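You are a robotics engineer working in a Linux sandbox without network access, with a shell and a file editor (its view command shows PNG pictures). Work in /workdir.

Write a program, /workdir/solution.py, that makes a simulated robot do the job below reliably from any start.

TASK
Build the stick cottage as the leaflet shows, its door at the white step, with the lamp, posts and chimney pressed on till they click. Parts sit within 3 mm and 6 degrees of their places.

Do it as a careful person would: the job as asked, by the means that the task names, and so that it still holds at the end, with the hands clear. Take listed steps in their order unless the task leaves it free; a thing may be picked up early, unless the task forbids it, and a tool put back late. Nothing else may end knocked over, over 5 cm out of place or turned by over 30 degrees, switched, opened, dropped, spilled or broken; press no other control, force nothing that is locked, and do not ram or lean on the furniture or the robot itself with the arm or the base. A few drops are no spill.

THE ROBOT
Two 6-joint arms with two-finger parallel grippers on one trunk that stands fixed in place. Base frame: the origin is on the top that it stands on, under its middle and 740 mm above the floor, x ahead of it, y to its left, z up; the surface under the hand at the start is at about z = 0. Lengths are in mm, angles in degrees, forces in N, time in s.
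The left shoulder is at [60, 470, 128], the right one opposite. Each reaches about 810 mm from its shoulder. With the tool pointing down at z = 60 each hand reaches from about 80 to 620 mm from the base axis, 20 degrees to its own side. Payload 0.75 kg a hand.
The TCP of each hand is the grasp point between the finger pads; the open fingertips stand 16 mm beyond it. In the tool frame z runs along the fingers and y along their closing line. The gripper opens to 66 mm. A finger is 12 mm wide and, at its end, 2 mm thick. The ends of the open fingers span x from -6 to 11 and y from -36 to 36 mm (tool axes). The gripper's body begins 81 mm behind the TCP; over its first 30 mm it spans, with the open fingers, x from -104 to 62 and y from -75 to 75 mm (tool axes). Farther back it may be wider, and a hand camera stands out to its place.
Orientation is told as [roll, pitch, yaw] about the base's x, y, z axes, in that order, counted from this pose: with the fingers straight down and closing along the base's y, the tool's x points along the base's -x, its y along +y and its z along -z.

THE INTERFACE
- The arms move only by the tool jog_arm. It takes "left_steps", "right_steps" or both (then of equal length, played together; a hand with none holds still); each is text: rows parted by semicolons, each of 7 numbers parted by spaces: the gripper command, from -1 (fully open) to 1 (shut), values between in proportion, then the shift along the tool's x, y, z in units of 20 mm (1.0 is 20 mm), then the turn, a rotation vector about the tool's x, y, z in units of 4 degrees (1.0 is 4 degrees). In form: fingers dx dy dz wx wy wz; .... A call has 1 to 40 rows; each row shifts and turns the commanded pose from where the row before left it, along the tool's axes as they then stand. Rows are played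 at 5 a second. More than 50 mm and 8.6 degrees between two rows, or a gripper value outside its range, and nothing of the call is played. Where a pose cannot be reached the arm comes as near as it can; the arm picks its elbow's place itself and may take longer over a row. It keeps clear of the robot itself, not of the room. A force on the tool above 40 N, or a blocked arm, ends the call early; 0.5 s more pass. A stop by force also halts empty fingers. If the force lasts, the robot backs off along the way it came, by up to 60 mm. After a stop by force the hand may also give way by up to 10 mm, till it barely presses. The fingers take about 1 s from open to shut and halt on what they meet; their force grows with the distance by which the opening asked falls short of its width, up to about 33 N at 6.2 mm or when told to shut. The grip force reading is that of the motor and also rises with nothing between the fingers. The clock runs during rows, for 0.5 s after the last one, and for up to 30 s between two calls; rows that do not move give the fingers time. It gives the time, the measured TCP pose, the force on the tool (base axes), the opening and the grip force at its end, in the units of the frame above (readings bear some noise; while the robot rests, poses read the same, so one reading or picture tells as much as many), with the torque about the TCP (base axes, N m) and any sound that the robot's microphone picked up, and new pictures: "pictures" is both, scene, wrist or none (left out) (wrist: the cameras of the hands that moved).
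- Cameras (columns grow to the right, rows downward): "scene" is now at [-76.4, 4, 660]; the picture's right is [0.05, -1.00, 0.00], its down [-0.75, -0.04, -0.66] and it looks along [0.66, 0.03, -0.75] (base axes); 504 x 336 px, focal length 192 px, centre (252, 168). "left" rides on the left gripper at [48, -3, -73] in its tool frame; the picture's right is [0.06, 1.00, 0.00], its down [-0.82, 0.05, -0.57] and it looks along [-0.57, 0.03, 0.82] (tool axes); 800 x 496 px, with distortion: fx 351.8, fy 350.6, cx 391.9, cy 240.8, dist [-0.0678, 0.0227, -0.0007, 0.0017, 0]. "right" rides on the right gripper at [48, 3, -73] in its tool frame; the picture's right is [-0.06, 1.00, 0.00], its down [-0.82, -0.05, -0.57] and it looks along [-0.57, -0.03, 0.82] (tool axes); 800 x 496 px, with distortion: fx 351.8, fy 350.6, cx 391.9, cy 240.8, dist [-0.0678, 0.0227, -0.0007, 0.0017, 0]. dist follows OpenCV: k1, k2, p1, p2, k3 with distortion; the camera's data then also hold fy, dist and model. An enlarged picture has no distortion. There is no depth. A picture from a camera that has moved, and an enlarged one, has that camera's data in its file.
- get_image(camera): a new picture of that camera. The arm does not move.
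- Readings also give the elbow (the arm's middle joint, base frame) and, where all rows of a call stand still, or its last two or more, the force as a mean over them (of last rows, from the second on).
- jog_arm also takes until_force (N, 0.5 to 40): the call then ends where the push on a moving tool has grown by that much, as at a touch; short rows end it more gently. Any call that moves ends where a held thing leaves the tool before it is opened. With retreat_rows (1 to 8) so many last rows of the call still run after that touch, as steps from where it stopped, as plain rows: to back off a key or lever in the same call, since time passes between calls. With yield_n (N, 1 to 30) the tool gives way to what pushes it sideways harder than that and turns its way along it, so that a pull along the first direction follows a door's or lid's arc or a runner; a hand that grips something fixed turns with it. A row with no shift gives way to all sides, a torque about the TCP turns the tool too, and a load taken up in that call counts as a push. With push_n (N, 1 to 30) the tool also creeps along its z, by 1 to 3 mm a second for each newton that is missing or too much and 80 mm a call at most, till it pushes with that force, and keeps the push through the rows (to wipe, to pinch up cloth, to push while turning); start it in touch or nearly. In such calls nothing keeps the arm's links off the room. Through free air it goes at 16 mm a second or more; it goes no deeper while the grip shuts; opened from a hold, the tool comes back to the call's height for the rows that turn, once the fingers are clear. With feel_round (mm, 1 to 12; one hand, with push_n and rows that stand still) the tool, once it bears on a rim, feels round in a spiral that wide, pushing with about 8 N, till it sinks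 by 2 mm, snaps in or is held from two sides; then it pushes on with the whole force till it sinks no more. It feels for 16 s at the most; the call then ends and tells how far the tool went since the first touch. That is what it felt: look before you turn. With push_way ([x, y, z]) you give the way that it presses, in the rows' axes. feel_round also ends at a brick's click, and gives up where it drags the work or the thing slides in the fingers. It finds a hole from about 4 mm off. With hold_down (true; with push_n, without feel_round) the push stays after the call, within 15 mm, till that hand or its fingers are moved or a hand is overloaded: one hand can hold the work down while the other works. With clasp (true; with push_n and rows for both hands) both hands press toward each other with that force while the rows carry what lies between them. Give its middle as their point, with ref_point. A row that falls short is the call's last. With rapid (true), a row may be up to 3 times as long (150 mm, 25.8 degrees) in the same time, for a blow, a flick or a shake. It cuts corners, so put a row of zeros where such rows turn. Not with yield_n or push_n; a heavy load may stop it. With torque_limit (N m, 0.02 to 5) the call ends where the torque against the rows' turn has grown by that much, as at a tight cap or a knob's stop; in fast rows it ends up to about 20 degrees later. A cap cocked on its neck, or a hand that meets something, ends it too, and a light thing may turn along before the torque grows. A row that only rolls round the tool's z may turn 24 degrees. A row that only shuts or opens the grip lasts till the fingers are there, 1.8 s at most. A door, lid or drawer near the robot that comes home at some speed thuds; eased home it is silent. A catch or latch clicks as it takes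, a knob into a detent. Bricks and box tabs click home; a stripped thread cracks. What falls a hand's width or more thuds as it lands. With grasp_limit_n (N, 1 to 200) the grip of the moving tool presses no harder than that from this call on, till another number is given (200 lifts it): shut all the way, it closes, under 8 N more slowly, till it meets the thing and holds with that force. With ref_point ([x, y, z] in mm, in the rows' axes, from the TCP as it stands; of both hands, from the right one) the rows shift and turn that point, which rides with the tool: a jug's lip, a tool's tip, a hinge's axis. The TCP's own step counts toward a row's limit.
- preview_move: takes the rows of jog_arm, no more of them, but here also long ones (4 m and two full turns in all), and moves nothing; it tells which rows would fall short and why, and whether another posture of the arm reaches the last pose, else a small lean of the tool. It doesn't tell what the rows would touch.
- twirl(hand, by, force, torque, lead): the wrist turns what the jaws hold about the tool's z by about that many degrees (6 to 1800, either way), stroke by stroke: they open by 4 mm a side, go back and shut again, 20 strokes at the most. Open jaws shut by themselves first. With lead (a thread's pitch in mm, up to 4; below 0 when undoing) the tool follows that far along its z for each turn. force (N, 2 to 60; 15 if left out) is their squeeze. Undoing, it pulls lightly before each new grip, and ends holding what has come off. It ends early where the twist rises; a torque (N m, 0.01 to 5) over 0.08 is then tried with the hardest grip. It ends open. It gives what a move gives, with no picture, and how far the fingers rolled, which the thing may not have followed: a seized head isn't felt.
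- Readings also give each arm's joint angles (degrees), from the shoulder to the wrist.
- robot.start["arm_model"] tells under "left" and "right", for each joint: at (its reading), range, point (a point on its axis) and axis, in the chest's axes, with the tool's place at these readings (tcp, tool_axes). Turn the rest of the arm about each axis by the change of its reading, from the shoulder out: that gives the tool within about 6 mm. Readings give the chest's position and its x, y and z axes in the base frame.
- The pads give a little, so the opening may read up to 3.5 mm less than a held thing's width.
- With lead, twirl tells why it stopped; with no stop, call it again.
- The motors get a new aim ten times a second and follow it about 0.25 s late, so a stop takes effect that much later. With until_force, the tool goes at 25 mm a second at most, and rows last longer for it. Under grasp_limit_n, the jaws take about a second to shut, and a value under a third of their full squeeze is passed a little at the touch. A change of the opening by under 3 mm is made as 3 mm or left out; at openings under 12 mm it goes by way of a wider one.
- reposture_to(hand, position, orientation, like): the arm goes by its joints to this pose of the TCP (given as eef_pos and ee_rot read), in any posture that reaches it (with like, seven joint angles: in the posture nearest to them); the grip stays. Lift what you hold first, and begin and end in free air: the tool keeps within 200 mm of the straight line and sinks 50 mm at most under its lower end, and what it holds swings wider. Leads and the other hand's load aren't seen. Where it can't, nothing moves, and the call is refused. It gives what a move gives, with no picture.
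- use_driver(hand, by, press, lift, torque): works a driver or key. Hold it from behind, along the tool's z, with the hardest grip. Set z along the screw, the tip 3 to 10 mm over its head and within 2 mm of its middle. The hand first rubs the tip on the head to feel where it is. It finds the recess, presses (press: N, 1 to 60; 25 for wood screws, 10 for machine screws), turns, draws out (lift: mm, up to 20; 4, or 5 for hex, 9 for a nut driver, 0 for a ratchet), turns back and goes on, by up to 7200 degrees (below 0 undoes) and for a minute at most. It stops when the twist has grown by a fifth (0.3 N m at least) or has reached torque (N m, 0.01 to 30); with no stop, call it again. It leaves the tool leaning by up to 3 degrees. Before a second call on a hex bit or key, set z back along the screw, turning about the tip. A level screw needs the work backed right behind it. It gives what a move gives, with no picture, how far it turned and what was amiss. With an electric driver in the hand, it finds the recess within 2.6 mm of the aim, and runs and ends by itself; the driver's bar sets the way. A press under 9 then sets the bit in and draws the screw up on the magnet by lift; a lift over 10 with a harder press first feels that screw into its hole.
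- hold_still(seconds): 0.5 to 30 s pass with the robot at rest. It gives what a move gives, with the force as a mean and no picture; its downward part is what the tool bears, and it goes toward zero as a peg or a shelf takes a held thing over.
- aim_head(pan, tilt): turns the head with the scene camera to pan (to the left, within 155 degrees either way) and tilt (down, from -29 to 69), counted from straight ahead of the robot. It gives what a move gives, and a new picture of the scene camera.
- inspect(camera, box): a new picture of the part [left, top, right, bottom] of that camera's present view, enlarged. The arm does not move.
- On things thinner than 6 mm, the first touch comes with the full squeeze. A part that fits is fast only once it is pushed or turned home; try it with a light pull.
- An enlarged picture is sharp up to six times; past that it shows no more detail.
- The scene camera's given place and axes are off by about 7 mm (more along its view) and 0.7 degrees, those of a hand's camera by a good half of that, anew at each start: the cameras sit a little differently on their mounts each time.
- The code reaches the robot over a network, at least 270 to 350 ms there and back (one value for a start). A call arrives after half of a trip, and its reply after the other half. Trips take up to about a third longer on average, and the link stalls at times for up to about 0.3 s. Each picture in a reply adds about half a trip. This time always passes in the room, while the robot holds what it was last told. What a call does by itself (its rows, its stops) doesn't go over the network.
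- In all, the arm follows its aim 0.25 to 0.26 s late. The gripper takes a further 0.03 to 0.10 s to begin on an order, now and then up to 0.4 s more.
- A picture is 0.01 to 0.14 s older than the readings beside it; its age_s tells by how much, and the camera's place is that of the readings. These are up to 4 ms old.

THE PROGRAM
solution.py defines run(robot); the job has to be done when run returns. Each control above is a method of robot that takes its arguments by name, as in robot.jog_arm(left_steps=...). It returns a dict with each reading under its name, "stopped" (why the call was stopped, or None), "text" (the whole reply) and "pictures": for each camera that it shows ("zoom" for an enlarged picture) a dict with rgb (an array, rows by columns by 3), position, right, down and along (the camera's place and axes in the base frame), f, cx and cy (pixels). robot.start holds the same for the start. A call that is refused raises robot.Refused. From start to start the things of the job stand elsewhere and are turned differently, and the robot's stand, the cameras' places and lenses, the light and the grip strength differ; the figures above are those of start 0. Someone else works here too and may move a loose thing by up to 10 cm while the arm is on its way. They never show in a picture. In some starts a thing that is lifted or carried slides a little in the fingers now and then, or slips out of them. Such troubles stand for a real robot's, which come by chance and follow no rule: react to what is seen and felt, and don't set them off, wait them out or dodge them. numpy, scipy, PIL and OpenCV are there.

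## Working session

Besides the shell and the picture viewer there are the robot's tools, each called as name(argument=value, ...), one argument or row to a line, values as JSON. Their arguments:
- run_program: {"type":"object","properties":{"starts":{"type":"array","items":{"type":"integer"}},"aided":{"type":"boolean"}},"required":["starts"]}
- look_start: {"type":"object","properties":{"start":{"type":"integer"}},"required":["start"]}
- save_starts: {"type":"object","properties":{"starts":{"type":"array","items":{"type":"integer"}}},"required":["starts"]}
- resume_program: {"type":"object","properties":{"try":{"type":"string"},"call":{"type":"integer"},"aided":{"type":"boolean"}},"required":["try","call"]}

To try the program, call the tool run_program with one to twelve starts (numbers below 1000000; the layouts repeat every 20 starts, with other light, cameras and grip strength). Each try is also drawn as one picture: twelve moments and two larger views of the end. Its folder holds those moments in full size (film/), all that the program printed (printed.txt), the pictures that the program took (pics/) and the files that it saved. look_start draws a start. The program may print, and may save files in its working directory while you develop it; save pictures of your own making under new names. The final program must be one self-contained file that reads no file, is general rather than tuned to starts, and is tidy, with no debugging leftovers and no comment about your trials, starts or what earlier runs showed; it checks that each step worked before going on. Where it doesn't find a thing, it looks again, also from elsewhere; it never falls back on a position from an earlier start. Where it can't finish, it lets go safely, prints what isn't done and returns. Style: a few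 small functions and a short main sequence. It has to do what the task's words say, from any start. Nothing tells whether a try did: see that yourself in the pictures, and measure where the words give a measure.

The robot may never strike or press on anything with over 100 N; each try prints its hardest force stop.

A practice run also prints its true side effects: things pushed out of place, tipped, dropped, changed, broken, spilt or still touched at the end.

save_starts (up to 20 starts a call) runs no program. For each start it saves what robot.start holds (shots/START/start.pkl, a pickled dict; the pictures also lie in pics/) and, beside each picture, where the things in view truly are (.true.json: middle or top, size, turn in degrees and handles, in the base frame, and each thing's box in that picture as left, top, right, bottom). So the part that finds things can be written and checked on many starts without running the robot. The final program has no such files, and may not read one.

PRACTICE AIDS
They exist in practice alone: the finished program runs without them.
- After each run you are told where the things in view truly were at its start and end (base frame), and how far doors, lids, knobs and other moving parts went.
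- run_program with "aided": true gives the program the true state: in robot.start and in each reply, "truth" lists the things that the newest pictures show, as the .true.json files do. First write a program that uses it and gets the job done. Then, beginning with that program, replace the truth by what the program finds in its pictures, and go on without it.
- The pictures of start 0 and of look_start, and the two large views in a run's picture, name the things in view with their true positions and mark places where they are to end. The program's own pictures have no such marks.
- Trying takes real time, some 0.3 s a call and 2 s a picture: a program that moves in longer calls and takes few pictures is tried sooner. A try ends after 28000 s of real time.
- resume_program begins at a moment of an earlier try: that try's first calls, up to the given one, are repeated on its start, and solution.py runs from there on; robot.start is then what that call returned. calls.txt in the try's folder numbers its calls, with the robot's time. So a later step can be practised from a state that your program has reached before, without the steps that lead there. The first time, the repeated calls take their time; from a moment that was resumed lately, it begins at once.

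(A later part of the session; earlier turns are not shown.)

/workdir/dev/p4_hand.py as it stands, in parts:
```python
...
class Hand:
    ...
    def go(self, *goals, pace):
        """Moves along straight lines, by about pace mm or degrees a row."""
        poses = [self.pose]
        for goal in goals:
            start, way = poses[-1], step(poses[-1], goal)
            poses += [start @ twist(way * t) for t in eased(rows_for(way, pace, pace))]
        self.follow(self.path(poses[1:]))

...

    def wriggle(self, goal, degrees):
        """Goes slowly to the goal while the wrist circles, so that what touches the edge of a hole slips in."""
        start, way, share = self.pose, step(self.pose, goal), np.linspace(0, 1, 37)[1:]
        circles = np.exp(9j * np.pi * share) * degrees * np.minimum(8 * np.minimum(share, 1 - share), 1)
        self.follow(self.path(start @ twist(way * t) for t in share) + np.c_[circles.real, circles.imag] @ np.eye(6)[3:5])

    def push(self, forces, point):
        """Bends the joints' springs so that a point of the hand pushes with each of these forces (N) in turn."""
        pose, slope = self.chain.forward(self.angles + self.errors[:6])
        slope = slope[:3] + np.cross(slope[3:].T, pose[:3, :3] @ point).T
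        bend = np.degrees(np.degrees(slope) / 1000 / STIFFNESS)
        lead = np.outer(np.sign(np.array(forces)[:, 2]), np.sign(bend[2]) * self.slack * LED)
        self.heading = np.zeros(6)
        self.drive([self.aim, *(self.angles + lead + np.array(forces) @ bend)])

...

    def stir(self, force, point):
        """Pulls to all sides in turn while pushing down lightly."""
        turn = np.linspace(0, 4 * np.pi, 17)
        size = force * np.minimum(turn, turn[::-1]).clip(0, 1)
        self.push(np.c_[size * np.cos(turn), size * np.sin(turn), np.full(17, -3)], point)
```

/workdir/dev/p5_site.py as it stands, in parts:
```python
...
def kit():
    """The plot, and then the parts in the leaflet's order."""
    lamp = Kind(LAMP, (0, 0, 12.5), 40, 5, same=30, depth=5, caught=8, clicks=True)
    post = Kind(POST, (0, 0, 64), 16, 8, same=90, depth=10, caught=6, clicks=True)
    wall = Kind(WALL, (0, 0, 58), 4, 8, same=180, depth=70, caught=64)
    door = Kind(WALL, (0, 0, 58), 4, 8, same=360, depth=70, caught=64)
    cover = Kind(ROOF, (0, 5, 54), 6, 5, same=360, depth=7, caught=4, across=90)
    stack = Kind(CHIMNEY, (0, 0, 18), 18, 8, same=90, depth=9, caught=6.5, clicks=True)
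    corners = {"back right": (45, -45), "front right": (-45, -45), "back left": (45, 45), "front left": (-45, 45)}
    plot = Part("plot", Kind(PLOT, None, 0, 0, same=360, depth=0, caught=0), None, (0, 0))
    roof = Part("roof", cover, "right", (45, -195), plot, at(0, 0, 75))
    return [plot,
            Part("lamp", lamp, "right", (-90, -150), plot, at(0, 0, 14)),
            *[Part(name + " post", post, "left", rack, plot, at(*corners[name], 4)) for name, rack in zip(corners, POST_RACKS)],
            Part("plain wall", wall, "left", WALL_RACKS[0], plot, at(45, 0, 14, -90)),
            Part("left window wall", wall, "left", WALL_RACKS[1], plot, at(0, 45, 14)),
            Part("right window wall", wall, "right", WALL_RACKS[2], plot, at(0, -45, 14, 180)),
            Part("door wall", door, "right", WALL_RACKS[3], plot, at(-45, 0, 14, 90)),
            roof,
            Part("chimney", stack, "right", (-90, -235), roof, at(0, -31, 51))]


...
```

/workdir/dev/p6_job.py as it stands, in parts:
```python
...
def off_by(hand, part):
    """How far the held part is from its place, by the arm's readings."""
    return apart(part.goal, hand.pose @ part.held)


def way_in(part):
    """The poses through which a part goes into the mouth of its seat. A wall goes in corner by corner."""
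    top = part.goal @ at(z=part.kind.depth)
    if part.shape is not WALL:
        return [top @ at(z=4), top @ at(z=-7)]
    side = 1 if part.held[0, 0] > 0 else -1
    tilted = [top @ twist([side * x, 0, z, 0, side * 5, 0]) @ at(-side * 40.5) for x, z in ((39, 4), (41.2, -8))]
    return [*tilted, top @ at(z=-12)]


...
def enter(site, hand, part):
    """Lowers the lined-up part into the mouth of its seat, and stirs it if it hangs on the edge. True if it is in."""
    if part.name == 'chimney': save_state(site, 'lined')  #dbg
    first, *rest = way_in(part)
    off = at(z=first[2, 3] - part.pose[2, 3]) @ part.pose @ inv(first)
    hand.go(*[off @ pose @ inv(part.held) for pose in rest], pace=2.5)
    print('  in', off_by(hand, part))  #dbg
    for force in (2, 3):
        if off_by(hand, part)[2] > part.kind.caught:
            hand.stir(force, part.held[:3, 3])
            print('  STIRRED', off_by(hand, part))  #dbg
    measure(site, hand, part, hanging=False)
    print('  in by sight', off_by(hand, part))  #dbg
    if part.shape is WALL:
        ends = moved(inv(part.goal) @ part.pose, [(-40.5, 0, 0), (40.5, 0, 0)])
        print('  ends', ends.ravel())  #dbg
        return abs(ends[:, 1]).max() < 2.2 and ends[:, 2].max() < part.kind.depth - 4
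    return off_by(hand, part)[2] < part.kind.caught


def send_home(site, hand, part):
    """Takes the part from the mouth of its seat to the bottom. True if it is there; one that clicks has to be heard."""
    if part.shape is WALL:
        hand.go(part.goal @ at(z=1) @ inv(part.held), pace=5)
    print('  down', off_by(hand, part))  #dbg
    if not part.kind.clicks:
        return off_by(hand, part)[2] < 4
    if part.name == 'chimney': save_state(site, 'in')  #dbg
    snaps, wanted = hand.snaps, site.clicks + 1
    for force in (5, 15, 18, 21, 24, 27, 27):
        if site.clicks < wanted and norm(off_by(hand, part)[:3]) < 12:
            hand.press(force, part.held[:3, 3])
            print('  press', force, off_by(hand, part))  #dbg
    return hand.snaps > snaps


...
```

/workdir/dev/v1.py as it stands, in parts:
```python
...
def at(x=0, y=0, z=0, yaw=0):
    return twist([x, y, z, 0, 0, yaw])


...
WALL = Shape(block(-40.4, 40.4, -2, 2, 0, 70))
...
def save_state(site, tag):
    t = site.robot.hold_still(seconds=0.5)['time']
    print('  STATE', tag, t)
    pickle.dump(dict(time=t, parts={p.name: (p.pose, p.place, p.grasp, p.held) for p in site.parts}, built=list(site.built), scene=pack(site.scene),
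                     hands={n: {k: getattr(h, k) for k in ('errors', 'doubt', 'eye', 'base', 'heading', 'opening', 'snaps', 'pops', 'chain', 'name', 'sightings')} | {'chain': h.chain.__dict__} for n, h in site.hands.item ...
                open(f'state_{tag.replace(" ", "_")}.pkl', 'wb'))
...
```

```bash
cd /workdir && for f in runs/040*/printed.txt runs/041*/printed.txt; do echo "#### $f"; awk '/=====/{p=($0~/wall/)} p' $f | grep "=====\|^  in\|down\|ends\|FINAL\|STIR\|AGAIN\|!!" | cut -c1-110 | sed -E 's/ +/ /g' | tr '\n' ';' | sed 's/=====/\n/g'; echo; done
```

```text
#### runs/040_start10/printed.txt

 plain wall lean 15 t 324.3; in [-0.18 2. 57.76 0.14 0.61 0.29]; in by sight [-0.38 0.43 57.21 0.3 0.56 -0.21]; ends [-40.93 -0.22 57.43 40.07 -0.52 56.99]; down [-0.38 -1.91 2.44 -0.27 0.02 -0.14]; FINAL plain wall [ 0.39 -0.16 -0.04 0.18 -0.68 -0.12] 0.78;
 left window wall lean 0 t 383.4; in [-0.45 0.78 58.61 -0.33 -0.3 0.31]; in by sight [-0.16 0.54 58.36 -0.52 -0.3 0.11]; ends [-40.65 0.46 58.15 40.35 0.62 58.56]; down [ 0.8 -0.52 2.06 -0.23 -0.09 -0.02]; FINAL left window wall [-0.71 -0.27 0.95 -0.09 -0. 0.02] 0.94;
 right window wall lean 0 t 448.4; in [-1.02 -1.13 57.6 -0. -0.08 -0.14]; in by sight [-0.28 -0.42 57.88 0.38 -0.06 -0.13]; ends [-40.79 -0.32 57.83 40.21 -0.51 57.92]; down [ 1.5 1.02 2.93 0.3 -0.26 0.39]; FINAL right window wall [-0.55 -0.07 0.6 -0.51 -0.05 -0.04] 0.97;
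 door wall lean 0 t 508.6; in [-0.72 -2.15 57.45 0.53 0.41 -0.1 ]; in by sight [-0.13 -0.45 57.43 0.46 0.4 -0.6 ]; ends [-40.95 0.57 57.1 40.05 -0.28 57.76]; down [ 0.38 2.44 2.26 0.25 -0.13 0.09]; FINAL door wall [-0.54 0.18 0.07 0.04 0.01 -0.02] 0.95;
#### runs/040_start11/printed.txt

#### runs/040_start7/printed.txt

 plain wall lean 0 t 327.8; in [ 0.2 0.48 58.35 0.44 0.6 0.57]; in by sight [ 0.16 0.65 58.27 0.36 0.49 0.63]; ends [-39.84 -0.61 58.02 41.15 0.28 58.53]; down [ 1.13 1.69 1.6 0.33 -0.41 0.03]; FINAL plain wall [ 0.48 -0.27 -0.29 -0.13 -0.16 0.33] 0.95;
 left window wall lean 0 t 398.6; in [-0.7 0.84 56.78 0.13 -0.42 -0.23]; in by sight [-0.24 0.3 57.14 -0.07 -0.45 -0.29]; ends [-40.73 0.52 56.83 40.27 0.1 57.46]; down [ 0.57 -0.2 0.69 -0.29 -0.18 0.31]; FINAL left window wall [-0.19 0.2 0.02 -0.08 0.08 0.16] 0.96;
 right window wall lean 0 t 469.9; in [-1.43 -0.83 57.41 -0.01 -0.89 -0.48]; in by sight [-0.23 -0.05 57.28 0.6 -1.15 -0.17]; ends [-40.72 0.07 56.46 40.26 -0.17 58.09]; down [ 0.44 0.89 1.72 0.24 -0.15 0.15]; FINAL right window wall [-0.72 -0.97 0.31 -0.66 0.07 0.32] 0.98;
 door wall lean 5 t 530.5; in [-0.28 -1.59 55.22 0.22 -0.43 -0.22]; in by sight [-0.13 -0.17 54.9 0.39 -0.21 -0.56]; ends [-40.66 0.52 54.63 40.33 -0.27 55.18]; down [-0.36 2.57 3.5 0.23 0.2 0.2 ]; FINAL door wall [-0.4 0.19 0.25 0.18 0.14 0.08] 0.96;
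#### runs/040_start8/printed.txt

 plain wall lean 10 t 364.6; in [ 0.05 -0.6 57.43 -0.25 0.08 0.18]; in by sight [ 0.32 -0.88 57.26 -0.49 0.05 0.36]; ends [-39.62 0.07 56.91 41.38 0.59 57.6 ]; down [ 0.56 -0.34 2.17 -0.02 -0.3 -0.26]; FINAL plain wall [-0.47 0.05 -0.12 0.04 -0.06 0.06] 0.89;
 left window wall lean 0 t 424.2; in [-0.79 0.78 58.24 -0.09 -0.35 -0.19]; in by sight [-0.28 0.45 57.98 -0.32 -0.42 -0.09]; ends [-40.79 0.51 57.68 40.21 0.39 58.28]; down [ 1.27 -1.19 0.82 -0.29 -0.18 0.12]; FINAL left window wall [-0.32 0.26 0.02 0.56 0.02 0.01] 0.93;
 right window wall lean 0 t 498.2; in [ 0.78 -1.01 58.71 -0.78 0.01 -0.18]; in by sight [ 0.34 -0.17 59.07 -0.29 0.97 -0.2 ]; ends [-40.15 -0.03 59.75 40.84 -0.31 58.39]; down [ 0.75 0.78 0.5 0.28 -0.19 0.21]; FINAL right window wall [-0.25 0.05 0.23 -0.3 -0.03 0.19] 0.98;
 door wall lean 0 t 568.4; in [-0.89 -1.18 57.76 0.11 0.84 0.19]; in by sight [-0.3 0.32 57.78 0.05 0.74 -0.39]; ends [-40.18 0.57 57.75 40.82 0.03 57.82]; down [ 0.52 2.1 1.92 0.43 0.07 -0.13]; FINAL door wall [ 0.63 -0. 1.27 0.4 -0.25 0.06] 0.93;
#### runs/040_start9/printed.txt

 plain wall lean 0 t 413.8; in [ 0.72 0.41 58.3 0.78 -0.21 -0.04]; in by sight [ 0.4 -0.02 58.35 0.66 -0.04 0.16]; ends [-40.51 -0.51 57.88 40.48 -0.29 58.82]; down [ 0.29 -0. 2.46 -0.2 -0.03 0.41]; FINAL plain wall [-0.25 0. -0.01 -0. 0.34 -0.13] 0.94;
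 left window wall lean 0 t 476.3; in [-1.12 1.09 57.72 0.77 0.08 0.06]; in by sight [-0.43 0.57 57.98 0.8 0.89 -0.2 ]; ends [-40.92 0.72 58.61 40.07 0.44 57.35]; down [ 2.24 -2.03 1.05 -0.21 -0.37 -0.17]; FINAL left window wall [-0.93 -0.14 0.89 0.07 0.05 0.25] 0.92;
 right window wall lean 20 t 558.9; in [-1.94 -1.31 58.05 -0.48 -0.23 -0.01]; in by sight [-0.43 -0.42 57.79 -0.09 -0.39 -0.06]; ends [-40.93 -0.38 57.52 40.07 -0.47 58.07]; down [ 1.27 1.53 2.27 0.46 -0.26 -0.19]; FINAL right window wall [ 0.22 0.03 0.21 -0.42 -0.01 -0.06] 0.98;
 door wall lean 20 t 642.1; in [-0.71 -1.46 57.77 -0.43 -0.2 -0.27]; in by sight [ 0.07 -0.43 57.63 -0.3 -0.3 -0.56]; ends [-40.93 0.33 57.84 40.07 -0.47 57.41]; down [-0.17 1.58 2.54 0.13 -0.29 0.13]; FINAL door wall [ 0.14 0.31 -0.53 0.08 -0.22 0.18] 0.91;
#### runs/041_start2011/printed.txt

 plain wall lean 10 t 379.1; in [-0.6 2.51 58.1 -0.22 0.05 0.12]; in by sight [-0.14 0.37 57.63 -0.34 -0.07 -0.71]; ends [-40.87 0.38 57.4 40.12 -0.63 57.87]; down [ 1.43 -2.25 1.88 0.06 -0.28 -0.45]; FINAL plain wall [ 0.07 0.28 -0.56 -0.1 0.25 0.41] 0.87;
 left window wall lean 0 t 436.1; in [-0.86 0.97 57.98 -0.1 -0.02 0.03]; in by sight [-0.57 0.64 57.74 -0.2 0.06 0.01]; ends [-41.05 0.65 57.79 39.95 0.66 57.7 ]; down [ 0.81 0.14 1.45 0.19 -0.03 -0.38]; FINAL left window wall [ 0.03 -0.22 0.15 0. -0.03 -0.11] 0.96;
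 right window wall lean 15 t 508.0; in [-1.74 -1.52 58.31 -0.14 -0.07 -0.07]; in by sight [-0.46 -0.26 58.42 0.24 -0.34 0.03]; ends [-40.96 -0.27 58.17 40.04 -0.24 58.66]; down [ 1.83 1.61 2.66 0.45 -0.24 0.07]; FINAL right window wall [ 0.16 0.14 0.41 -0.3 -0.01 0.01] 0.94;
 door wall lean 15 t 562.3; !! 615.4 None ['heard: pop'] w 2.8; in [-1.27 -2.8 55.55 -0.38 -0.13 -0.08]; in by sight [-0.33 -0.55 55.27 -0.27 -0.18 -0.91]; ends [-41.03 0.99 55.47 39.96 -0.29 55.08]; down [ 0.03 4. 3.9 0.63 -0.02 0.04]; FINAL door wall [-0.06 -0.06 -0.27 -0.07 -0.01 -0.07] 0.89;
#### runs/041_start2012/printed.txt

 plain wall lean 0 t 339.4; in [-0.7 0.7 58.98 -0.01 0.6 0.02]; in by sight [-0.38 0.47 59.05 0. 0.57 0.1 ]; ends [-40.03 0.29 59.04 40.97 0.44 59.07]; down [ 0.7 -0.07 2.14 0.07 -0.34 -0.45]; FINAL plain wall [-0.25 0.06 -0.22 -0.01 0.11 -0.14] 0.94;
 left window wall lean 0 t 410.3; in [-1.17 0.82 57.54 -0.19 -0.15 -0.27]; in by sight [-0.43 0.42 57.67 -0.29 -0.21 -0.35]; ends [-40.92 0.68 57.52 40.08 0.18 57.81]; down [ 1.76 -1.43 2.07 -0.35 -0.35 0.13]; FINAL left window wall [-0.5 0.35 0.39 0.42 -0.07 -0.11] 0.95;
 right window wall lean 25 t 489.3; in [-1.28 -1.44 57.51 -0.02 -0.68 0.19]; in by sight [-0.52 -0.53 57.51 0.14 -0.68 -0.02]; ends [-41.03 -0.5 57.02 39.96 -0.53 57.99]; down [ 1.11 1.54 1.07 0.45 -0.05 -0.14]; FINAL right window wall [-0.49 0.44 0.48 0.11 -0.04 -0.08] 0.96;
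 door wall lean 20 t 553.7; in [-0.62 -2.02 56.61 0.02 0.12 -0.12]; in by sight [-0.12 -0.36 56.13 -0.14 0.32 -0.63]; ends [-40.86 0.58 56.23 40.14 -0.31 56.04]; down [-0.08 2.57 2.39 0.22 -0.43 -0.12]; FINAL door wall [ 0.3 -0.14 -0.26 -0.12 0.01 -0.11] 0.89;
#### runs/041_start2013/printed.txt

 plain wall lean 0 t 362.1; in [-0.21 -0. 58.94 -0.17 -0.03 -0.07]; in by sight [-0.23 0.6 59.12 0.02 0.02 -0.08]; ends [-39.9 0.28 59.1 41.1 0.17 59.13]; down [ 0.89 -0.24 2.97 -0.27 -0.18 0.26]; FINAL plain wall [-0.59 -0.53 0.09 -0.22 0.12 -0.09] 0.93;
 left window wall lean 0 t 442.3; in [-0.09 0.46 58.31 0.12 -0.04 0.23]; in by sight [ 0.81 0.57 58.58 -0.02 -0.21 0.09]; ends [-39.69 0.5 58.43 41.31 0.63 58.72]; down [ 1.52 -0.05 2.2 -0. -0.23 0.11]; FINAL left window wall [-0.65 0.36 0.28 0.34 -0.02 0.09] 0.97;
 right window wall lean 35 t 526.1; in [-0.97 -1.02 57.55 0.09 -0.1 -0.05]; in by sight [-1.05 -0.44 57.41 0.29 0.28 -0.06]; ends [-41.55 -0.4 57.6 39.45 -0.47 57.21]; down [1.1 1.38 2.1 0.55 0. 0.11]; FINAL right window wall [-0.06 -0.97 0.27 -1. 0.01 -0.06] 0.98;
 door wall lean 25 t 594.9; in [-1.03 -2.64 56.04 -0.32 -0.14 0.03]; in by sight [-0.21 -0.45 55.74 -0.21 -0.21 -0.73]; ends [-40.94 0.74 55.89 40.06 -0.3 55.59]; down [-0.18 3.3 3.4 0.58 -0.01 0.16]; FINAL door wall [-0.56 -0.21 -0.01 -0.24 0.03 -0.03] 0.95;
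#### runs/041_start2014/printed.txt

 plain wall lean 0 t 378.5; in [ 0.85 -1.93 58.53 -0.72 -0.45 0.25]; in by sight [-0.05 0.56 58.45 -0.09 -0.44 0.54]; ends [-39.94 -0.32 58.5 41.06 0.45 58.39]; down [ 0.1 -0.29 0.46 -0.08 0.25 0.15]; FINAL plain wall [-0.5 0.36 0.12 0.04 0.34 -0.1 ] 0.93;
 left window wall lean 0 t 431.8; in [-1.37 0.17 57.16 -0.33 0.23 -0.13]; in by sight [ 0.03 0.23 57.47 -0.35 -0.08 -0.57]; ends [-40.47 0.64 57.41 40.52 -0.17 57.53]; down [ 2.18 -0.16 1.9 -0.05 -0.28 -0.15]; FINAL left window wall [-0.64 0.02 0.08 0.16 -0. 0.11] 0.97;
 right window wall lean 0 t 505.8; in [ 0.36 -0.89 59.72 0.61 -0.28 -0.73]; in by sight [ 0.66 -0.25 59.88 0.72 -0.27 -0.37]; ends [-39.83 0.02 59.7 41.17 -0.5 60.06]; down [-0.06 0.44 1.2 0.08 -0.3 0.38]; FINAL right window wall [-0.29 0.13 0.46 -0.06 -0.2 0.25] 0.92;
 door wall lean 10 t 608.3; in [-0. -1.42 57.63 0.06 -0.33 -0.07]; in by sight [ 0.1 0.14 57.08 0.28 0.21 -0.46]; ends [-40.36 0.23 56.89 40.63 -0.42 57.28]; down [ 0.56 1.82 1.39 0.37 -0.4 -0. ]; FINAL door wall [ 0.76 -1.25 -0.47 -1.01 -0.16 0.09] 0.96;
```

```bash
cd /workdir && cp -r dev dev_bak_1820 && python3 - <<'E'
import re
p='dev/p6_job.py'; s=open(p).read()
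s=s.replace("return [top @ at(z=4), top @ at(z=-7)]","return [top @ at(z=4), top @ at(z=-5)]")
s=s.replace('''"""Lowers the lined-up part into the mouth of its seat, and stirs it if it hangs on the edge. True if it is in."""''','''"""Lowers the lined-up part into the mouth of its seat, and slides it lightly about while it hangs on the edge.
    True if it is in."""''')
s=s.replace('''    for force in (2, 3):
        if off_by(hand, part)[2] > part.kind.caught:
            hand.stir(force, part.held[:3, 3])
            print('  STIRRED', off_by(hand, part))  #dbg
''','''    for i in range(1, 11):
        if off_by(hand, part)[2] < part.kind.caught - 0.5:
            break
        aside = 0.3 * np.sqrt(i) * np.array([np.cos(2.4 * i), np.sin(2.4 * i)])
        hand.go(part.goal @ at(*aside, part.kind.caught - 2) @ inv(part.held), pace=1)
        print('  STIRRED', off_by(hand, part))  #dbg
''')
s=s.replace('''    if part.shape is WALL:
        hand.go(part.goal @ at(z=1) @ inv(part.held), pace=5)
''','''    if not part.kind.clicks:
        hand.go(part.goal @ at(z=1) @ inv(part.held), pace=5)
''')
s=s.replace("    if part.name == 'chimney': save_state(site, 'lined')  #dbg","    if part.name in ('chimney', 'door wall'): save_state(site, 'lined ' + part.name)  #dbg")
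open(p,'w').write(s)
p='dev/p5_site.py'; s=open(p).read()
s=s.replace("same=90, depth=9, caught=6.5","same=90, depth=9, caught=7").replace("same=90, depth=10, caught=6,","same=90, depth=10, caught=6.5,").replace("same=360, depth=7, caught=4,","same=360, depth=7, caught=4.5,")
open(p,'w').write(s)
p='dev/p4_hand.py'; s=open(p).read()
a=s.index('    def wriggle'); b=s.index('    def push')
s=s[:a]+s[b:]
s=s[:s.index('\n    def stir')]
open(p,'w').write(s)
E
for f in runs/041*/printed.txt; do awk '/=====/{p=($0~/lamp|post|roof/)} p' $f | grep "=====\|^  in \[\|STIR\|AGAIN\|press" | cut -c1-50 | sed -E 's/ +/ /g' | tr '\n' ';' | sed 's/=====/\n/g'; echo; done; tail -20 dev/p4_hand.py; ./mk; ./py -c "import solution"
```

```text
 lamp lean 10 t 18.0; in [-0.01 1.54 1.84 0.84 0.16 -0.12]; press 5 [ 0.91 0.8 1.85 0.81 -0.15 -0.06]; press 15 [ 1.48 1.23 2.74 0.91 -0.32 -0.06]; press 18 [ 1.27 0.76 0.54 0.78 -0.28 0.01];
 back right post lean 20 t 112.1; in [ 0.2 -2.31 7.7 -1.1 0.03 0.04]; STIRRED [-0.68 0.18 1.15 -0.39 0.5 -0.21]; press 5 [-0.94 0.49 1.35 0.46 0.67 -0.37]; press 15 [-2.39 2.44 0.43 1.06 1.05 -0.58];
 front right post lean 0 t 182.0; in [ 0.11 -0.93 8.4 -0.09 0.07 -0.11]; STIRRED [-2.64 0.91 1.94 0.92 0.75 -0.14]; press 5 [-0.81 1.4 5.72 1.4 1.26 -0.32]; press 15 [-1.81 3.2 1.41 2.21 1.75 -0.35];
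 back left post lean 0 t 256.4; in [ 0.28 -0.5 2.86 0.26 -0.36 -0.3 ]; press 5 [-0.79 0.47 1.81 0.39 0.29 0.11]; press 15 [-1.68 1.01 0.4 0.5 0.69 0.2 ];
 front left post lean 0 t 313.7; in [-0.99 -1.24 7.63 -0.23 0.92 0.39]; STIRRED [-4.47 -0.31 4.21 0.19 1.61 0.38]; press 5 [-2.95 1.79 1.25 0.94 1.47 -0.83]; press 15 [-3.91 2.69 -0.25 1.24 1.77 -0.84];
 roof lean 25 t 626.0; in [-0.85 1.18 2.55 0.43 -0.02 -0.1 ];

 lamp lean 15 t 18.7; in [0.28 0.68 1.73 0.34 0.6 0.25]; press 5 [0.71 0.41 2.13 0.68 0.2 0.12]; press 15 [0.57 0.46 0.64 0.38 0.3 0.19];
 back right post lean 10 t 100.5; in [ 0.11 -0.96 8.04 -0.43 -0.63 -0.02]; STIRRED [ 0.06 2.27 1.77 0.17 -0.26 0.1 ]; press 5 [ 0.02 -0.16 1.22 0.03 0.16 -0.81]; press 15 [-0.47 0.08 0.11 0.13 0.16 -0.88];
 front right post lean 0 t 159.1; in [-0.72 -0.91 7.79 0.42 0.38 -0.06]; STIRRED [-2.75 0. 1.22 1.14 0.96 -0.16]; press 5 [-0.02 -0.39 2.3 0.99 0.74 -0.64]; press 15 [-1.16 1.26 0.07 1.5 1.02 -0.65];
 back left post lean 0 t 221.9; in [ 0.15 -0.28 3.72 0.43 -0.17 0.25]; press 5 [-0.32 0.03 2.48 0.44 -0. 0.12]; press 15 [-0.76 0.36 1.42 0.54 0.19 0.02]; press 18 [-1.61 0.47 0.45 0.55 0.39 -0.08];
 front left post lean 0 t 284.3; in [-0.77 -0.2 2.75 -0.2 -0.22 -0.07]; press 5 [-1.71 0.4 1.39 -0.08 0.47 0.52]; press 15 [-2.12 1.13 -0.1 0.02 0.57 0.52];
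 roof lean 30 t 611.9; in [-0.45 0.35 2.02 0.43 0.15 0.22];

 lamp lean 20 t 18.7; in [0.45 1.44 1.54 0.07 0.04 0.29]; press 5 [ 1.33 1.43 2.16 0.5 -0.42 0.61]; press 15 [ 1.41 1.66 2.18 0.51 -0.64 0.98]; press 18 [ 1.18 1.41 0.76 0.37 -0.59 1.35];
 back right post lean 0 t 95.2; in [-0.71 0.47 5.01 -0.44 -0.05 0.3 ]; press 5 [-0.79 1.42 1.26 -0.1 0.22 -0.03]; press 15 [-1.25 2.36 2.69 0.31 0.5 -0.04];
 front right post lean 0 t 161.4; in [ 0.2 -0.88 8.26 -0.01 -0.58 -0.22]; STIRRED [-1.05 0.65 2.28 0.42 0.01 -0.01]; press 5 [-0.57 0.19 1.4 0.32 0.37 0.75]; press 15 [-0.62 0.3 -0.15 0.43 0.57 0.85];
 back left post lean 0 t 225.8; in [ 0.18 -0.23 2.94 0.26 -0.17 0.18]; press 5 [-0.66 1.6 1.12 0.64 0.12 0.31]; press 15 [-1.28 2.12 -0.16 0.74 0.21 0.31];
 front left post lean 0 t 289.8; in [-0.95 -2.44 9.44 -0.51 0.14 0. ]; STIRRED [-1.39 -1.64 5.63 -0.3 0.64 -0.2 ]; press 5 [-2.02 1.89 1.84 0.3 1.25 -0.74]; press 15 [-1.97 2. -0.02 0.4 1.45 -0.94];
 roof lean 35 t 661.6; in [-0.71 0.26 0.99 -0.02 -0.29 -0.03];

 lamp lean 5 t 18.0; in [-0.9 -0.52 2.27 -0.57 -0. 0.27]; press 5 [ 0.15 0.07 2.15 -0.79 -0.07 0.23]; press 15 [ 0.12 -0.11 3.86 -0.88 0.03 0.28];
 back right post lean 10 t 99.2; in [ 0.34 -0.78 8.38 -0.33 0.19 -0.32]; STIRRED [-0.64 -3.03 1.4 -0.24 0.49 -0.4 ]; press 5 [ 0.21 0.55 2. -0. 0.3 0.29]; press 15 [-0.01 0.39 0.01 0.1 0.4 0.21];
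 front right post lean 0 t 178.0; in [-0.49 -0.58 3.91 -0.01 0.26 0.07]; press 5 [ 0.42 -0.15 2.5 0.22 0.01 0.16]; press 15 [-0.72 2.39 0.52 0.73 0.2 0.16];
 back left post lean 0 t 240.0; in [ 0.01 0.49 3.34 -0.09 -0.18 0.32]; press 5 [-0.44 0.73 0.59 0.01 -0.05 -0.07]; press 15 [-0.54 1.34 -0.71 0.01 -0.05 -0.07];
 front left post lean 0 t 311.4; in [ 0.37 -1.8 8.77 -0. -0.15 0.03]; STIRRED [-1.34 1.12 3.02 0.8 0.35 0.01]; press 5 [-0.99 1.44 1.91 1.68 1.12 0.89]; press 15 [-1.39 2.27 -0.08 1.78 1.12 0.89];
 roof lean 15 t 677.4; in [-0.08 0.27 1.06 0.67 -0.45 0.5 ];
        """Backs off and eases in to the goal along way, every joint from the side that it will go on from.
        Friction then leaves the same error each time, which a second call takes out."""
        end, back = self.path([goal, at(*-12 * np.array(way)) @ goal])
        back = back - end
        aside = np.where(back > 0.3, 0.7, -0.7)
        out = [self.angles + back / 2, end + back + aside / 2, end + back + aside, end + back + aside]
        self.follow(out + [end + back * t ** 1.6 + aside * max(1.25 * t - 0.25, 0) ** 1.6 for t in np.linspace(0.9, 0, 10)])

    def push(self, forces, point):
        """Bends the joints' springs so that a point of the hand pushes with each of these forces (N) in turn."""
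        pose, slope = self.chain.forward(self.angles + self.errors[:6])
        slope = slope[:3] + np.cross(slope[3:].T, pose[:3, :3] @ point).T
        bend = np.degrees(np.degrees(slope) / 1000 / STIFFNESS)
        lead = np.outer(np.sign(np.array(forces)[:, 2]), np.sign(bend[2]) * self.slack * LED)
        self.heading = np.zeros(6)
        self.drive([self.aim, *(self.angles + lead + np.array(forces) @ bend)])

    def press(self, force, point):
        """A short push straight down; a long one would let things creep sideways."""
        self.push([(0, 0, -force * share) for share in (0.3, 0.7, 1, 1, 1, 0.4, 0)], point)
```

run_program(
  starts=[2016,2017,2018,2019],
)

```text
start 2016: the program ran to its end; ended at 769 s after 381 calls; force stops 0; side effects: none; picture: runs/046_start2016/film.png
truly, at the start (base frame, mm): cottage plot middle [314.0, 30.0, 29.0], turned -90.0 degrees; plain wall middle [376.0, 335.0, 54.0], turned 0.0 degrees; window wall middle [259.0, 275.0, 54.0], turned 0.0 degrees; window wall middle [376.0, -285.0, 54.0], turned 0.0 degrees; door wall middle [259.0, -285.0, 54.0], turned 0.0 degrees; cottage roof middle [359.0, -165.0, 50.0], turned -90.0 degrees; battery puck lamp middle [224.0, -120.0, 32.0], turned -90.0 degrees; grooved post middle [269.0, 155.0, 59.0], turned -90.0 degrees; grooved post middle [359.0, 155.0, 59.0], turned -90.0 degrees; grooved post middle [269.0, 210.0, 59.0], turned -90.0 degrees; grooved post middle [359.0, 210.0, 59.0], turned -90.0 degrees; chimney stack middle [224.0, -205.0, 34.0], turned -90.0 degrees; blue craft board middle [314.0, 30.0, 16.0], turned -90.0 degrees; stick cottage leaflet middle [585.0, 10.0, 133.0], turned -90.0 degrees
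truly, at the end (base frame, mm): cottage plot middle [312.0, 29.0, 29.0], turned -91.0 degrees; plain wall middle [357.0, 27.0, 68.0], turned 89.0 degrees; window wall middle [313.0, 74.0, 68.0], turned -1.0 degrees; window wall middle [311.0, -16.0, 68.0], turned -1.0 degrees; door wall middle [267.0, 30.0, 68.0], turned 89.0 degrees; cottage roof middle [313.0, 28.0, 125.0], turned -91.0 degrees; battery puck lamp middle [312.0, 29.0, 46.0], turned -92.0 degrees; grooved post middle [266.0, -15.0, 63.0], turned -90.0 degrees; grooved post middle [356.0, -17.0, 63.0], turned -92.0 degrees; grooved post middle [268.0, 75.0, 63.0], turned -91.0 degrees; grooved post middle [358.0, 73.0, 63.0], turned -93.0 degrees; chimney stack middle [312.0, -3.0, 160.0], turned -91.0 degrees; blue craft board middle [314.0, 30.0, 16.0], turned -90.0 degrees; stick cottage leaflet middle [585.0, 10.0, 133.0], turned -90.0 degrees
  in by sight [-0.08 -0.39 57.16  0.26  0.12 -0.6 ]
  ends [-40.88   0.5   56.98  40.11  -0.34  57.34]
  down [ 0.74  2.29  2.53  0.26 -0.37  0.08]
     plot plot [-1.97 -1.08 -1.44] 1 0.74
  FINAL door wall [ 0.41  0.01  0.09 -0.03  0.03  0.43] 0.9
===== roof lean 15 t 648.9
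  seen [ 0.05 -0.27 -0.04 -0.14 -0.03 -0.01] 0.93 0.0
  seen [-0.03  0.49 -0.19  0.26  0.04 -0.01] 0.93 0.0
  at grasp [-0.01  0.97 -0.79 -0.13  0.36 -0.11]
  held [ 0.09  0.4  -0.15  0.36 -0.05 -0.11] w 5.2
     plot plot [-2.09 -1.22 -1.52] 1 0.78
     held change [-0.03 -0.34  0.29 -0.08 -0.03 -0.04] 0.76 5
   by sight   [-1.71 -1.16 -7.03  0.42  0.1   0.11]
   by reading [ 0.02  0.69 -4.65 -0.09 -0.1  -0.13]
   by reading [ 0.41 -0.27  1.07 -0.19 -0.1  -0.12]
     plot plot [-2.11 -1.24 -1.6 ] 1 0.75
     held change [-0.05 -0.04  0.07  0.01  0.04 -0.03] 0.79 5
   by sight   [ 0.47 -0.21  1.   -0.2  -0.12 -0.17]
  in [-0.13  0.27  2.45  0.41 -0.16  0.38]
     plot plot [-2.05 -1.2  -1.58] 1 0.76
     held change [ 0.01 -0.03  0.04 -0.04  0.04  0.01] 0.78 1
  in by sight [-0.28  0.2   2.46  0.37 -0.11  0.37]
  down [-0.24 -1.58  2.05 -0.14  0.07 -0.17]
     plot plot [-2.   -1.43 -1.66] 1 0.83
  FINAL roof [-0.29 -0.8   0.22  0.15  0.    0.09] 0.81
===== chimney lean 5 t 700.6
  seen [-0.04  0.12 -0.13  0.15  0.08  0.04] 0.9 0.0
  seen [ 0.09  0.01 -0.26 -0.24 -0.11  0.13] 0.85 0.0
  at grasp [-0.31 -0.38 -0.61  0.15 -0.38  0.28]
  held [ 0.05 -0.66 -0.57 -0.52 -0.    0.  ] w 16.8
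     plot roof [-2.21 -2.14 -1.59] 1 0.73
     held change [-0.03 -0.32  0.74  0.46  0.19 -0.22] 0.88 5
   by sight   [ -1.06   1.63 -11.6   -0.35  -0.13   0.62]
   by reading [ 0.12 -2.72  0.38 -0.05 -0.24  0.22]
   by reading [ 1.06 -0.6  -0.5  -0.26 -0.35 -0.29]
   by reading [-0.56 -0.05 -0.19 -0.36 -0.25  0.02]
     plot roof [-2.21 -2.15 -1.55] 1 0.7
     held change [-0.04 -0.05  0.07  0.03 -0.07  0.13] 0.88 5
   by sight   [-0.48 -0.03 -0.22 -0.39 -0.19 -0.06]
  STATE lined chimney 745.9
  in [ 1.02 -0.13  4.08  0.49 -0.1   0.31]
     plot roof [-1.59 -2.33 -1.21] 1 0.69
     held change [-0.    0.01 -0.03 -0.02 -0.05 -0.  ] 0.82 1
  in by sight [ 0.22  0.08  4.05  0.47 -0.15 -0.04]
  down [ 0.22  0.08  4.05  0.47 -0.15 -0.04]
  STATE in 751.4
  press 5 [ 0.66 -0.13  1.67  0.26 -0.24 -0.05]
      !! 756.7 None ['heard: snap'] w 16.8
  press 15 [ 0.38 -0.14  0.39  0.06 -0.24  0.05]
     plot roof [-1.01 -2.49 -1.47] 1 0.75
  FINAL chimney [-0.12  0.03  0.4   0.26  0.26 -0.04] 0.84
CLICKS 6 t 768.5

start 2017: the program ran to its end; ended at 807 s after 388 calls; force stops 0; side effects: none; picture: runs/046_start2017/film.png
truly, at the start (base frame, mm): cottage plot middle [314.0, 30.0, 29.0], turned -90.0 degrees; plain wall middle [376.0, 335.0, 54.0], turned 0.0 degrees; window wall middle [259.0, 275.0, 54.0], turned 0.0 degrees; window wall middle [376.0, -285.0, 54.0], turned 0.0 degrees; door wall middle [259.0, -285.0, 54.0], turned 0.0 degrees; cottage roof middle [359.0, -165.0, 50.0], turned -90.0 degrees; battery puck lamp middle [224.0, -120.0, 32.0], turned -90.0 degrees; grooved post middle [269.0, 155.0, 59.0], turned -90.0 degrees; grooved post middle [359.0, 155.0, 59.0], turned -90.0 degrees; grooved post middle [269.0, 210.0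, 59.0], turned -90.0 degrees; grooved post middle [359.0, 210.0, 59.0], turned -90.0 degrees; chimney stack middle [224.0, -205.0, 34.0], turned -90.0 degrees; blue craft board middle [314.0, 30.0, 16.0], turned -90.0 degrees; stick cottage leaflet middle [590.0, 9.0, 133.0], turned -87.0 degrees
truly, at the end (base frame, mm): cottage plot middle [307.0, 41.0, 29.0], turned -89.0 degrees; plain wall middle [352.0, 42.0, 68.0], turned 91.0 degrees; window wall middle [305.0, 86.0, 68.0], turned 1.0 degrees; window wall middle [307.0, -4.0, 68.0], turned 1.0 degrees; door wall middle [262.0, 41.0, 68.0], turned 91.0 degrees; cottage roof middle [306.0, 40.0, 125.0], turned -89.0 degrees; battery puck lamp middle [307.0, 41.0, 46.0], turned -90.0 degrees; grooved post middle [262.0, -4.0, 63.0], turned -88.0 degrees; grooved post middle [352.0, -3.0, 63.0], turned -88.0 degrees; grooved post middle [261.0, 86.0, 63.0], turned -89.0 degrees; grooved post middle [351.0, 87.0, 63.0], turned -91.0 degrees; chimney stack middle [306.0, 9.0, 160.0], turned -89.0 degrees; blue craft board middle [314.0, 30.0, 16.0], turned -90.0 degrees; stick cottage leaflet middle [590.0, 9.0, 133.0], turned -87.0 degrees
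nds [-40.57   0.64  54.79  40.42  -0.25  54.95]
  down [ 0.04  2.5   2.55  0.62 -0.2   0.03]
     plot plot [-7.21 10.85  0.77] 1 0.77
  FINAL door wall [ 0.12  0.12 -0.1   0.03  0.03  0.4 ] 0.85
===== roof lean 15 t 674.0
  seen [-0.02 -0.18 -0.15 -0.17 -0.   -0.02] 0.93 0.0
  seen [ 0.11  0.28 -0.06  0.2  -0.04 -0.01] 0.94 0.0
  at grasp [-0.38 -0.26 -0.38  0.32  0.06  0.35]
  held [ 0.29  0.16  0.73  0.29 -0.21  0.11] w 5.3
     plot plot [-7.17 10.85  0.81] 1 0.81
     held change [-0.05 -0.31  0.26 -0.09  0.09 -0.18] 0.76 5
   by sight   [ -0.43   0.21 -10.99   0.4    0.1    0.45]
   by reading [-2.64 -0.97 -1.95 -0.32  0.22  0.06]
   by reading [ 0.97 -0.07  0.34 -0.32  0.03 -0.17]
   by reading [ 0.27 -0.36 -0.76 -0.22  0.12 -0.06]
     plot plot [-7.15 10.86  0.79] 1 0.79
     held change [-0.16 -0.11  0.18 -0.06  0.12 -0.03] 0.8 5
   by sight   [ 0.5  -0.24 -0.98 -0.16 -0.02 -0.04]
  in [-1.02  0.63  1.48  0.17  0.01  0.48]
     plot plot [-7.02 10.93  0.92] 1 0.81
     held change [ 0.07  0.02 -0.07  0.06 -0.01 -0.05] 0.81 1
  in by sight [-1.1   0.68  1.43  0.23  0.    0.29]
  down [ 0.22 -1.07  0.84 -0.07  0.01 -0.2 ]
     plot plot [-7.07 10.94  0.91] 1 0.87
  FINAL roof [ 0.58 -1.19  0.16  0.11 -0.07 -0.3 ] 0.84
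===== chimney lean 10 t 739.0
  seen [ 0.1   0.04 -0.16  0.14 -0.06 -0.15] 0.9 0.0
  seen [-0.19  0.09 -0.1  -0.24 -0.01  0.26] 0.91 0.0
  at grasp [-1.92 -1.29 -0.42  0.14 -0.15  0.06]
  held [-0.07 -1.94 -0.27 -0.07  0.22 -0.32] w 17.2
     plot roof [-6.52  9.64  0.61] 1 0.74
     held change [ 0.23 -0.35  0.7   0.29 -0.43 -0.57] 0.91 5
   by sight   [  0.3   -0.43 -10.94   0.04   0.44   0.13]
   by reading [-0.68 -1.49 -1.25 -0.57 -0.05  0.32]
   by reading [-0.22 -0.65 -1.24 -0.27  0.24  0.06]
     plot roof [-6.53  9.71  0.63] 1 0.71
     held change [-0.04 -0.13 -0.03 -0.21  0.03  0.27] 0.9 5
   by sight   [-0.24 -0.36 -1.21 -0.06  0.22 -0.18]
  STATE lined chimney 780.2
  in [-0.08  0.32  6.97  0.46 -0.42  0.08]
  STIRRED [-1.44 -0.61  1.66 -0.52  0.39  0.23]
     plot roof [-7.77  9.29  0.64] 1 0.69
     held change [-0.11  0.06 -0.07 -0.01  0.24  0.35] 0.88 1
  in by sight [-0.41 -0.18  1.61 -0.53  0.64  0.57]
  down [-0.41 -0.18  1.61 -0.53  0.64  0.57]
  STATE in 787.9
  press 5 [-0.15  0.27  1.62 -0.43  0.74  0.49]
      !! 793.3 None ['heard: snap'] w 17.2
  press 15 [-0.19  0.77  0.43 -0.43  0.84  0.5 ]
     plot roof [-7.87  9.98  0.64] 1 0.75
  FINAL chimney [ 0.1  -0.01  0.36  0.06 -0.15 -0.01] 0.85
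CLICKS 6 t 806.5

start 2018: the program ran to its end; ended at 720 s after 359 calls; force stops 0; side effects: none; picture: runs/046_start2018/film.png
truly, at the start (base frame, mm): cottage plot middle [364.0, -20.0, 29.0], turned -90.0 degrees; plain wall middle [426.0, 285.0, 54.0], turned 0.0 degrees; window wall middle [309.0, 225.0, 54.0], turned 0.0 degrees; window wall middle [426.0, -335.0, 54.0], turned 0.0 degrees; door wall middle [309.0, -335.0, 54.0], turned 0.0 degrees; cottage roof middle [409.0, -215.0, 50.0], turned -90.0 degrees; battery puck lamp middle [274.0, -170.0, 32.0], turned -90.0 degrees; grooved post middle [319.0, 105.0, 59.0], turned -90.0 degrees; grooved post middle [409.0, 105.0, 59.0], turned -90.0 degrees; grooved post middle [319.0, 160.0, 59.0], turned -90.0 degrees; grooved post middle [409.0, 160.0, 59.0], turned -90.0 degrees; chimney stack middle [274.0, -255.0, 34.0], turned -90.0 degrees; blue craft board middle [364.0, -20.0, 16.0], turned -90.0 degrees; stick cottage leaflet middle [630.0, -35.0, 133.0], turned -89.0 degrees
truly, at the end (base frame, mm): cottage plot middle [362.0, -12.0, 29.0], turned -89.0 degrees; plain wall middle [407.0, -11.0, 68.0], turned -89.0 degrees; window wall middle [362.0, 33.0, 68.0], turned 1.0 degrees; window wall middle [363.0, -57.0, 68.0], turned 1.0 degrees; door wall middle [317.0, -13.0, 68.0], turned 91.0 degrees; cottage roof middle [362.0, -13.0, 125.0], turned -89.0 degrees; battery puck lamp middle [362.0, -12.0, 46.0], turned -89.0 degrees; grooved post middle [318.0, -58.0, 63.0], turned -89.0 degrees; grooved post middle [408.0, -56.0, 63.0], turned -90.0 degrees; grooved post middle [317.0, 32.0, 63.0], turned -88.0 degrees; grooved post middle [407.0,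 34.0, 63.0], turned -89.0 degrees; chimney stack middle [363.0, -44.0, 160.0], turned -89.0 degrees; blue craft board middle [364.0, -20.0, 16.0], turned -90.0 degrees; stick cottage leaflet middle [630.0, -35.0, 133.0], turned -89.0 degrees
e [ 0.2  -0.2  -0.24 -0.12 -0.16 -0.  ] 0.88 1
  in by sight [ 0.16 -0.14 57.89 -0.04 -0.25 -0.87]
  ends [-40.64   0.46  57.92  40.35  -0.77  57.86]
  down [-0.31  1.57  2.6   0.15  0.18  0.17]
     plot plot [-1.85  8.1   1.1 ] 1 0.76
  FINAL door wall [ 0.14 -0.65  0.11 -0.42  0.02 -0.17] 0.94
===== roof lean 10 t 593.7
  seen [ 0.01 -0.3  -0.12 -0.23  0.01 -0.04] 0.93 0.0
  seen [ 0.05  0.43 -0.07  0.24 -0.02  0.01] 0.93 0.0
  at grasp [-0.23 -0.48  0.46  0.18  0.36 -0.08]
  held [-0.24 -0.42  1.66  0.28  0.27 -0.07] w 5.2
     plot plot [-1.97  8.05  1.07] 1 0.8
     held change [ 0.19 -0.2   0.03 -0.03 -0.19 -0.08] 0.78 5
   by sight   [  2.94  -0.08 -10.78  -0.01   0.27  -0.2 ]
   by reading [-2.6  -0.51  0.19  0.08  0.27  0.11]
   by reading [-0.27 -0.2   0.39  0.1   0.18  0.39]
     plot plot [-2.01  8.02  1.03] 1 0.8
     held change [-0.13 -0.03  0.15  0.08 -0.    0.05] 0.78 5
   by sight   [-0.1  -0.19  0.23  0.01  0.18  0.31]
  in [ 0.06  0.54  2.27  0.01 -0.27  0.07]
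     plot plot [-1.99  8.05  1.08] 1 0.87
     held change [ 0.05 -0.03  0.05 -0.02  0.01 -0.06] 0.8 1
  in by sight [ 0.07  0.54  2.33  0.   -0.25 -0.05]
  down [-0.75 -1.37  1.08 -0.11  0.04  0.1 ]
     plot plot [-2.15  7.94  0.93] 1 0.88
  FINAL roof [-0.05 -1.02  0.09  0.14  0.06  0.18] 0.82
===== chimney lean 0 t 644.8
  seen [-0.02 -0.18 -0.05 -0.14  0.08  0.04] 0.91 0.0
  seen [-0.07 -0.1  -0.21 -0.05 -0.06 -0.08] 0.96 0.0
  at grasp [ 0.47  0.54 -0.75  0.14 -0.04 -0.27]
  held [-0.03 -0.78 -0.61  0.11 -0.01 -0.38] w 17.1
     plot roof [-2.04  6.92  1.1 ] 1 0.79
     held change [-0.13  0.26  0.38  0.34  0.27  0.42] 0.89 5
   by sight   [  1.12  -0.81 -10.03   0.09  -0.67  -0.03]
   by reading [-0.36 -2.05  0.91 -0.35 -0.1  -0.  ]
   by reading [-0.79  0.53 -0.88 -0.16  0.01 -0.  ]
     plot roof [-2.01  6.92  1.14] 1 0.81
     held change [-0.05 -0.    0.    0.01 -0.03 -0.06] 0.87 5
   by sight   [-0.6   0.56 -0.89 -0.17  0.02  0.09]
  STATE lined chimney 691.2
  in [ 0.41 -0.18  3.08  0.49 -0.2  -0.11]
     plot roof [-1.9   6.82  1.22] 1 0.81
     held change [ 0.03 -0.11  0.03 -0.33 -0.04 -0.06] 0.85 1
  in by sight [ 0.3  -0.18  3.11  0.14 -0.22 -0.24]
  down [ 0.3  -0.18  3.11  0.14 -0.22 -0.24]
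  STATE in 696.7
  press 5 [-0.14 -1.07  1.72 -0.07 -0.14 -0.24]
      !! 702.0 None ['heard: snap'] w 17.1
  press 15 [-0.1  -0.47  0.31  0.14 -0.22 -0.15]
     plot roof [-1.8   6.69  0.95] 1 0.8
  FINAL chimney [ 0.03 -0.17  0.23 -0.29  0.05 -0.1 ] 0.89
CLICKS 6 t 719.5

start 2019: the program ran to its end; ended at 402 s after 163 calls; force stops 0; side effects: none; picture: runs/046_start2019/film.png
truly, at the start (base frame, mm): cottage plot middle [216.0, 39.0, 29.0], turned -89.0 degrees; plain wall middle [275.0, 345.0, 54.0], turned 1.0 degrees; window wall middle [158.0, 283.0, 54.0], turned 1.0 degrees; window wall middle [281.0, -275.0, 54.0], turned 1.0 degrees; door wall middle [164.0, -277.0, 54.0], turned 1.0 degrees; cottage roof middle [263.0, -156.0, 50.0], turned -89.0 degrees; battery puck lamp middle [127.0, -112.0, 32.0], turned -89.0 degrees; grooved post middle [169.0, 164.0, 59.0], turned -89.0 degrees; grooved post middle [259.0, 164.0, 59.0], turned -89.0 degrees; grooved post middle [169.0, 219.0, 59.0], turned -89.0 degrees; grooved post middle [259.0, 219.0, 59.0], turned -89.0 degrees; chimney stack middle [128.0, -197.0, 34.0], turned -89.0 degrees; stick cottage leaflet middle [495.0, 14.0, 133.0], turned -88.0 degrees; blue craft board middle [216.0, 39.0, 16.0], turned -89.0 degrees
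truly, at the end (base frame, mm): cottage plot middle [197.0, 177.0, 76.0], turned -91.0 degrees; plain wall middle [275.0, 345.0, 54.0], turned 1.0 degrees; window wall middle [158.0, 283.0, 54.0], turned 1.0 degrees; window wall middle [281.0, -275.0, 54.0], turned 1.0 degrees; door wall middle [164.0, -277.0, 54.0], turned 1.0 degrees; cottage roof middle [263.0, -156.0, 50.0], turned -89.0 degrees; battery puck lamp middle [210.0, 176.0, 88.0], turned -91.0 degrees; grooved post middle [191.0, 130.0, 131.0], turned -91.0 degrees; grooved post middle [252.0, 131.0, 65.0], turned -91.0 degrees; grooved post middle [163.0, 218.0, 60.0], turned -89.0 degrees; grooved post middle [254.0, 221.0, 67.0], turned -91.0 degrees; chimney stack middle [128.0, -197.0, 34.0], turned -89.0 degrees; blue craft board middle [216.0, 39.0, 16.0], turned -89.0 degrees; stick cottage leaflet middle [495.0, 14.0, 133.0], turned -88.0 degrees
2    0.78 -12.05   1.32  -0.56   0.43]
  AGAIN
     plot plot [0.35 4.42 0.11] 3 0.34
Looking again, for with the back left post the plot is not where it was.
  truth []
      look left False [-1.03  1.46 -0.69 -0.28 -0.16  0.14] [-0.25  0.39 -0.51 -0.12 -0.04  0.05]
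     plot plot [-0.74  6.22 -0.04] 3 0.2
  find plot [(array([-2.86,  6.13, -0.44]), 0.18, 0.71)]
      look left False [-0.48  0.82 -1.22 -0.09  0.1   0.11] [-0.41  0.49 -1.14 -0.1   0.04  0.11]
  find plot [(array([-7.64,  5.53,  3.38]), 0.16, 0.13), (array([-19.55, 250.31,   5.04]), 0.18, 0.09), (array([-25.61, 256.1 ,  11.24]), 0.13, 0.12), (array([-57.29, 257.85,  50.85]), 0.04, 0.29), (array([-49.94, 225.28,  66.63]), 0.07, 0.24), (array([-56.68, 197.64,  80.18]), 0.13, 0.26), (array([-25.45, 235.6 , 107.22]), 0.12, 0.14), (array([-19.91, 219.8 , 179.77]), 0.15, 0.11), (array([-19.09, 243.81, -85.29]), 0.09, 0.14), (array([-19.19, 245.76, -85.43]), 0.1, 0.15), (array([-43.89, 238.76, -52.58]), 0.05, 0.19), (array([-43.27, 239.  , -51.84]), 0.06, 0.19), (array([ -6.44, 222.21, -22.2 ]), 0.07, 0.21)]
  find plot [(array([ 3.79, -1.97, -1.37]), 0.08, 0.22), (array([-40.83, -43.23,   0.11]), 0.08, 0.15), (array([-46.59, -78.87,  19.1 ]), 0.04, 0.16), (array([-39.94, -77.28,  24.56]), 0.07, 0.17), (array([-48.11, -74.49,  51.11]), 0.04, 0.14), (array([-40.81, -31.92,  52.46]), 0.05, 0.15), (array([-44.91, -30.31,  81.5 ]), 0.18, 0.12), (array([-50.21, -40.23,  93.88]), 0.16, 0.13), (array([-55.25, -49.93, 103.26]), 0.22, 0.13), (array([-50.89, -60.33, 118.16]), 0.11, 0.14), (array([-45.63, -74.07, 142.87]), 0.03, 0.13), (array([-44.78, -31.  , 153.93]), 0.08, 0.14), (array([-44.18, -30.24, 171.49]), 0.21, 0.12), (array([ -45.93,  -40.07, -176.1 ]), 0.23, 0.13), (array([ -46.5 ,  -50.58, -163.92]), 0.28, 0.13), (array([ -38.9 ,  -79.77, -155.8 ]), 0.12, 0.14), (array([ -45.67,  -74.58, -126.73]), 0.04, 0.14), (array([ -38.15,  -32.88, -120.04]), 0.07, 0.14), (array([ -34.89,  -26.05, -101.98]), 0.07, 0.13), (array([-37.79, -40.25, -86.75]), 0.12, 0.15), (array([-40.11, -76.74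, -65.91]), 0.07, 0.17), (array([-39.65, -78.1 , -65.06]), 0.07, 0.17), (array([-40.  , -75.01, -47.76]), 0.05, 0.14), (array([-43.23, -31.51, -31.13]), 0.04, 0.14), (array([-45.55, -29.15, -21.87]), 0.04, 0.13)]
Stopped at the back left post: the plot is not seen standing on the board. Not built in: back left post, front left post, plain wall, left window wall, right window wall, door wall, roof, chimney
CLICKS 4 t 401.6
```

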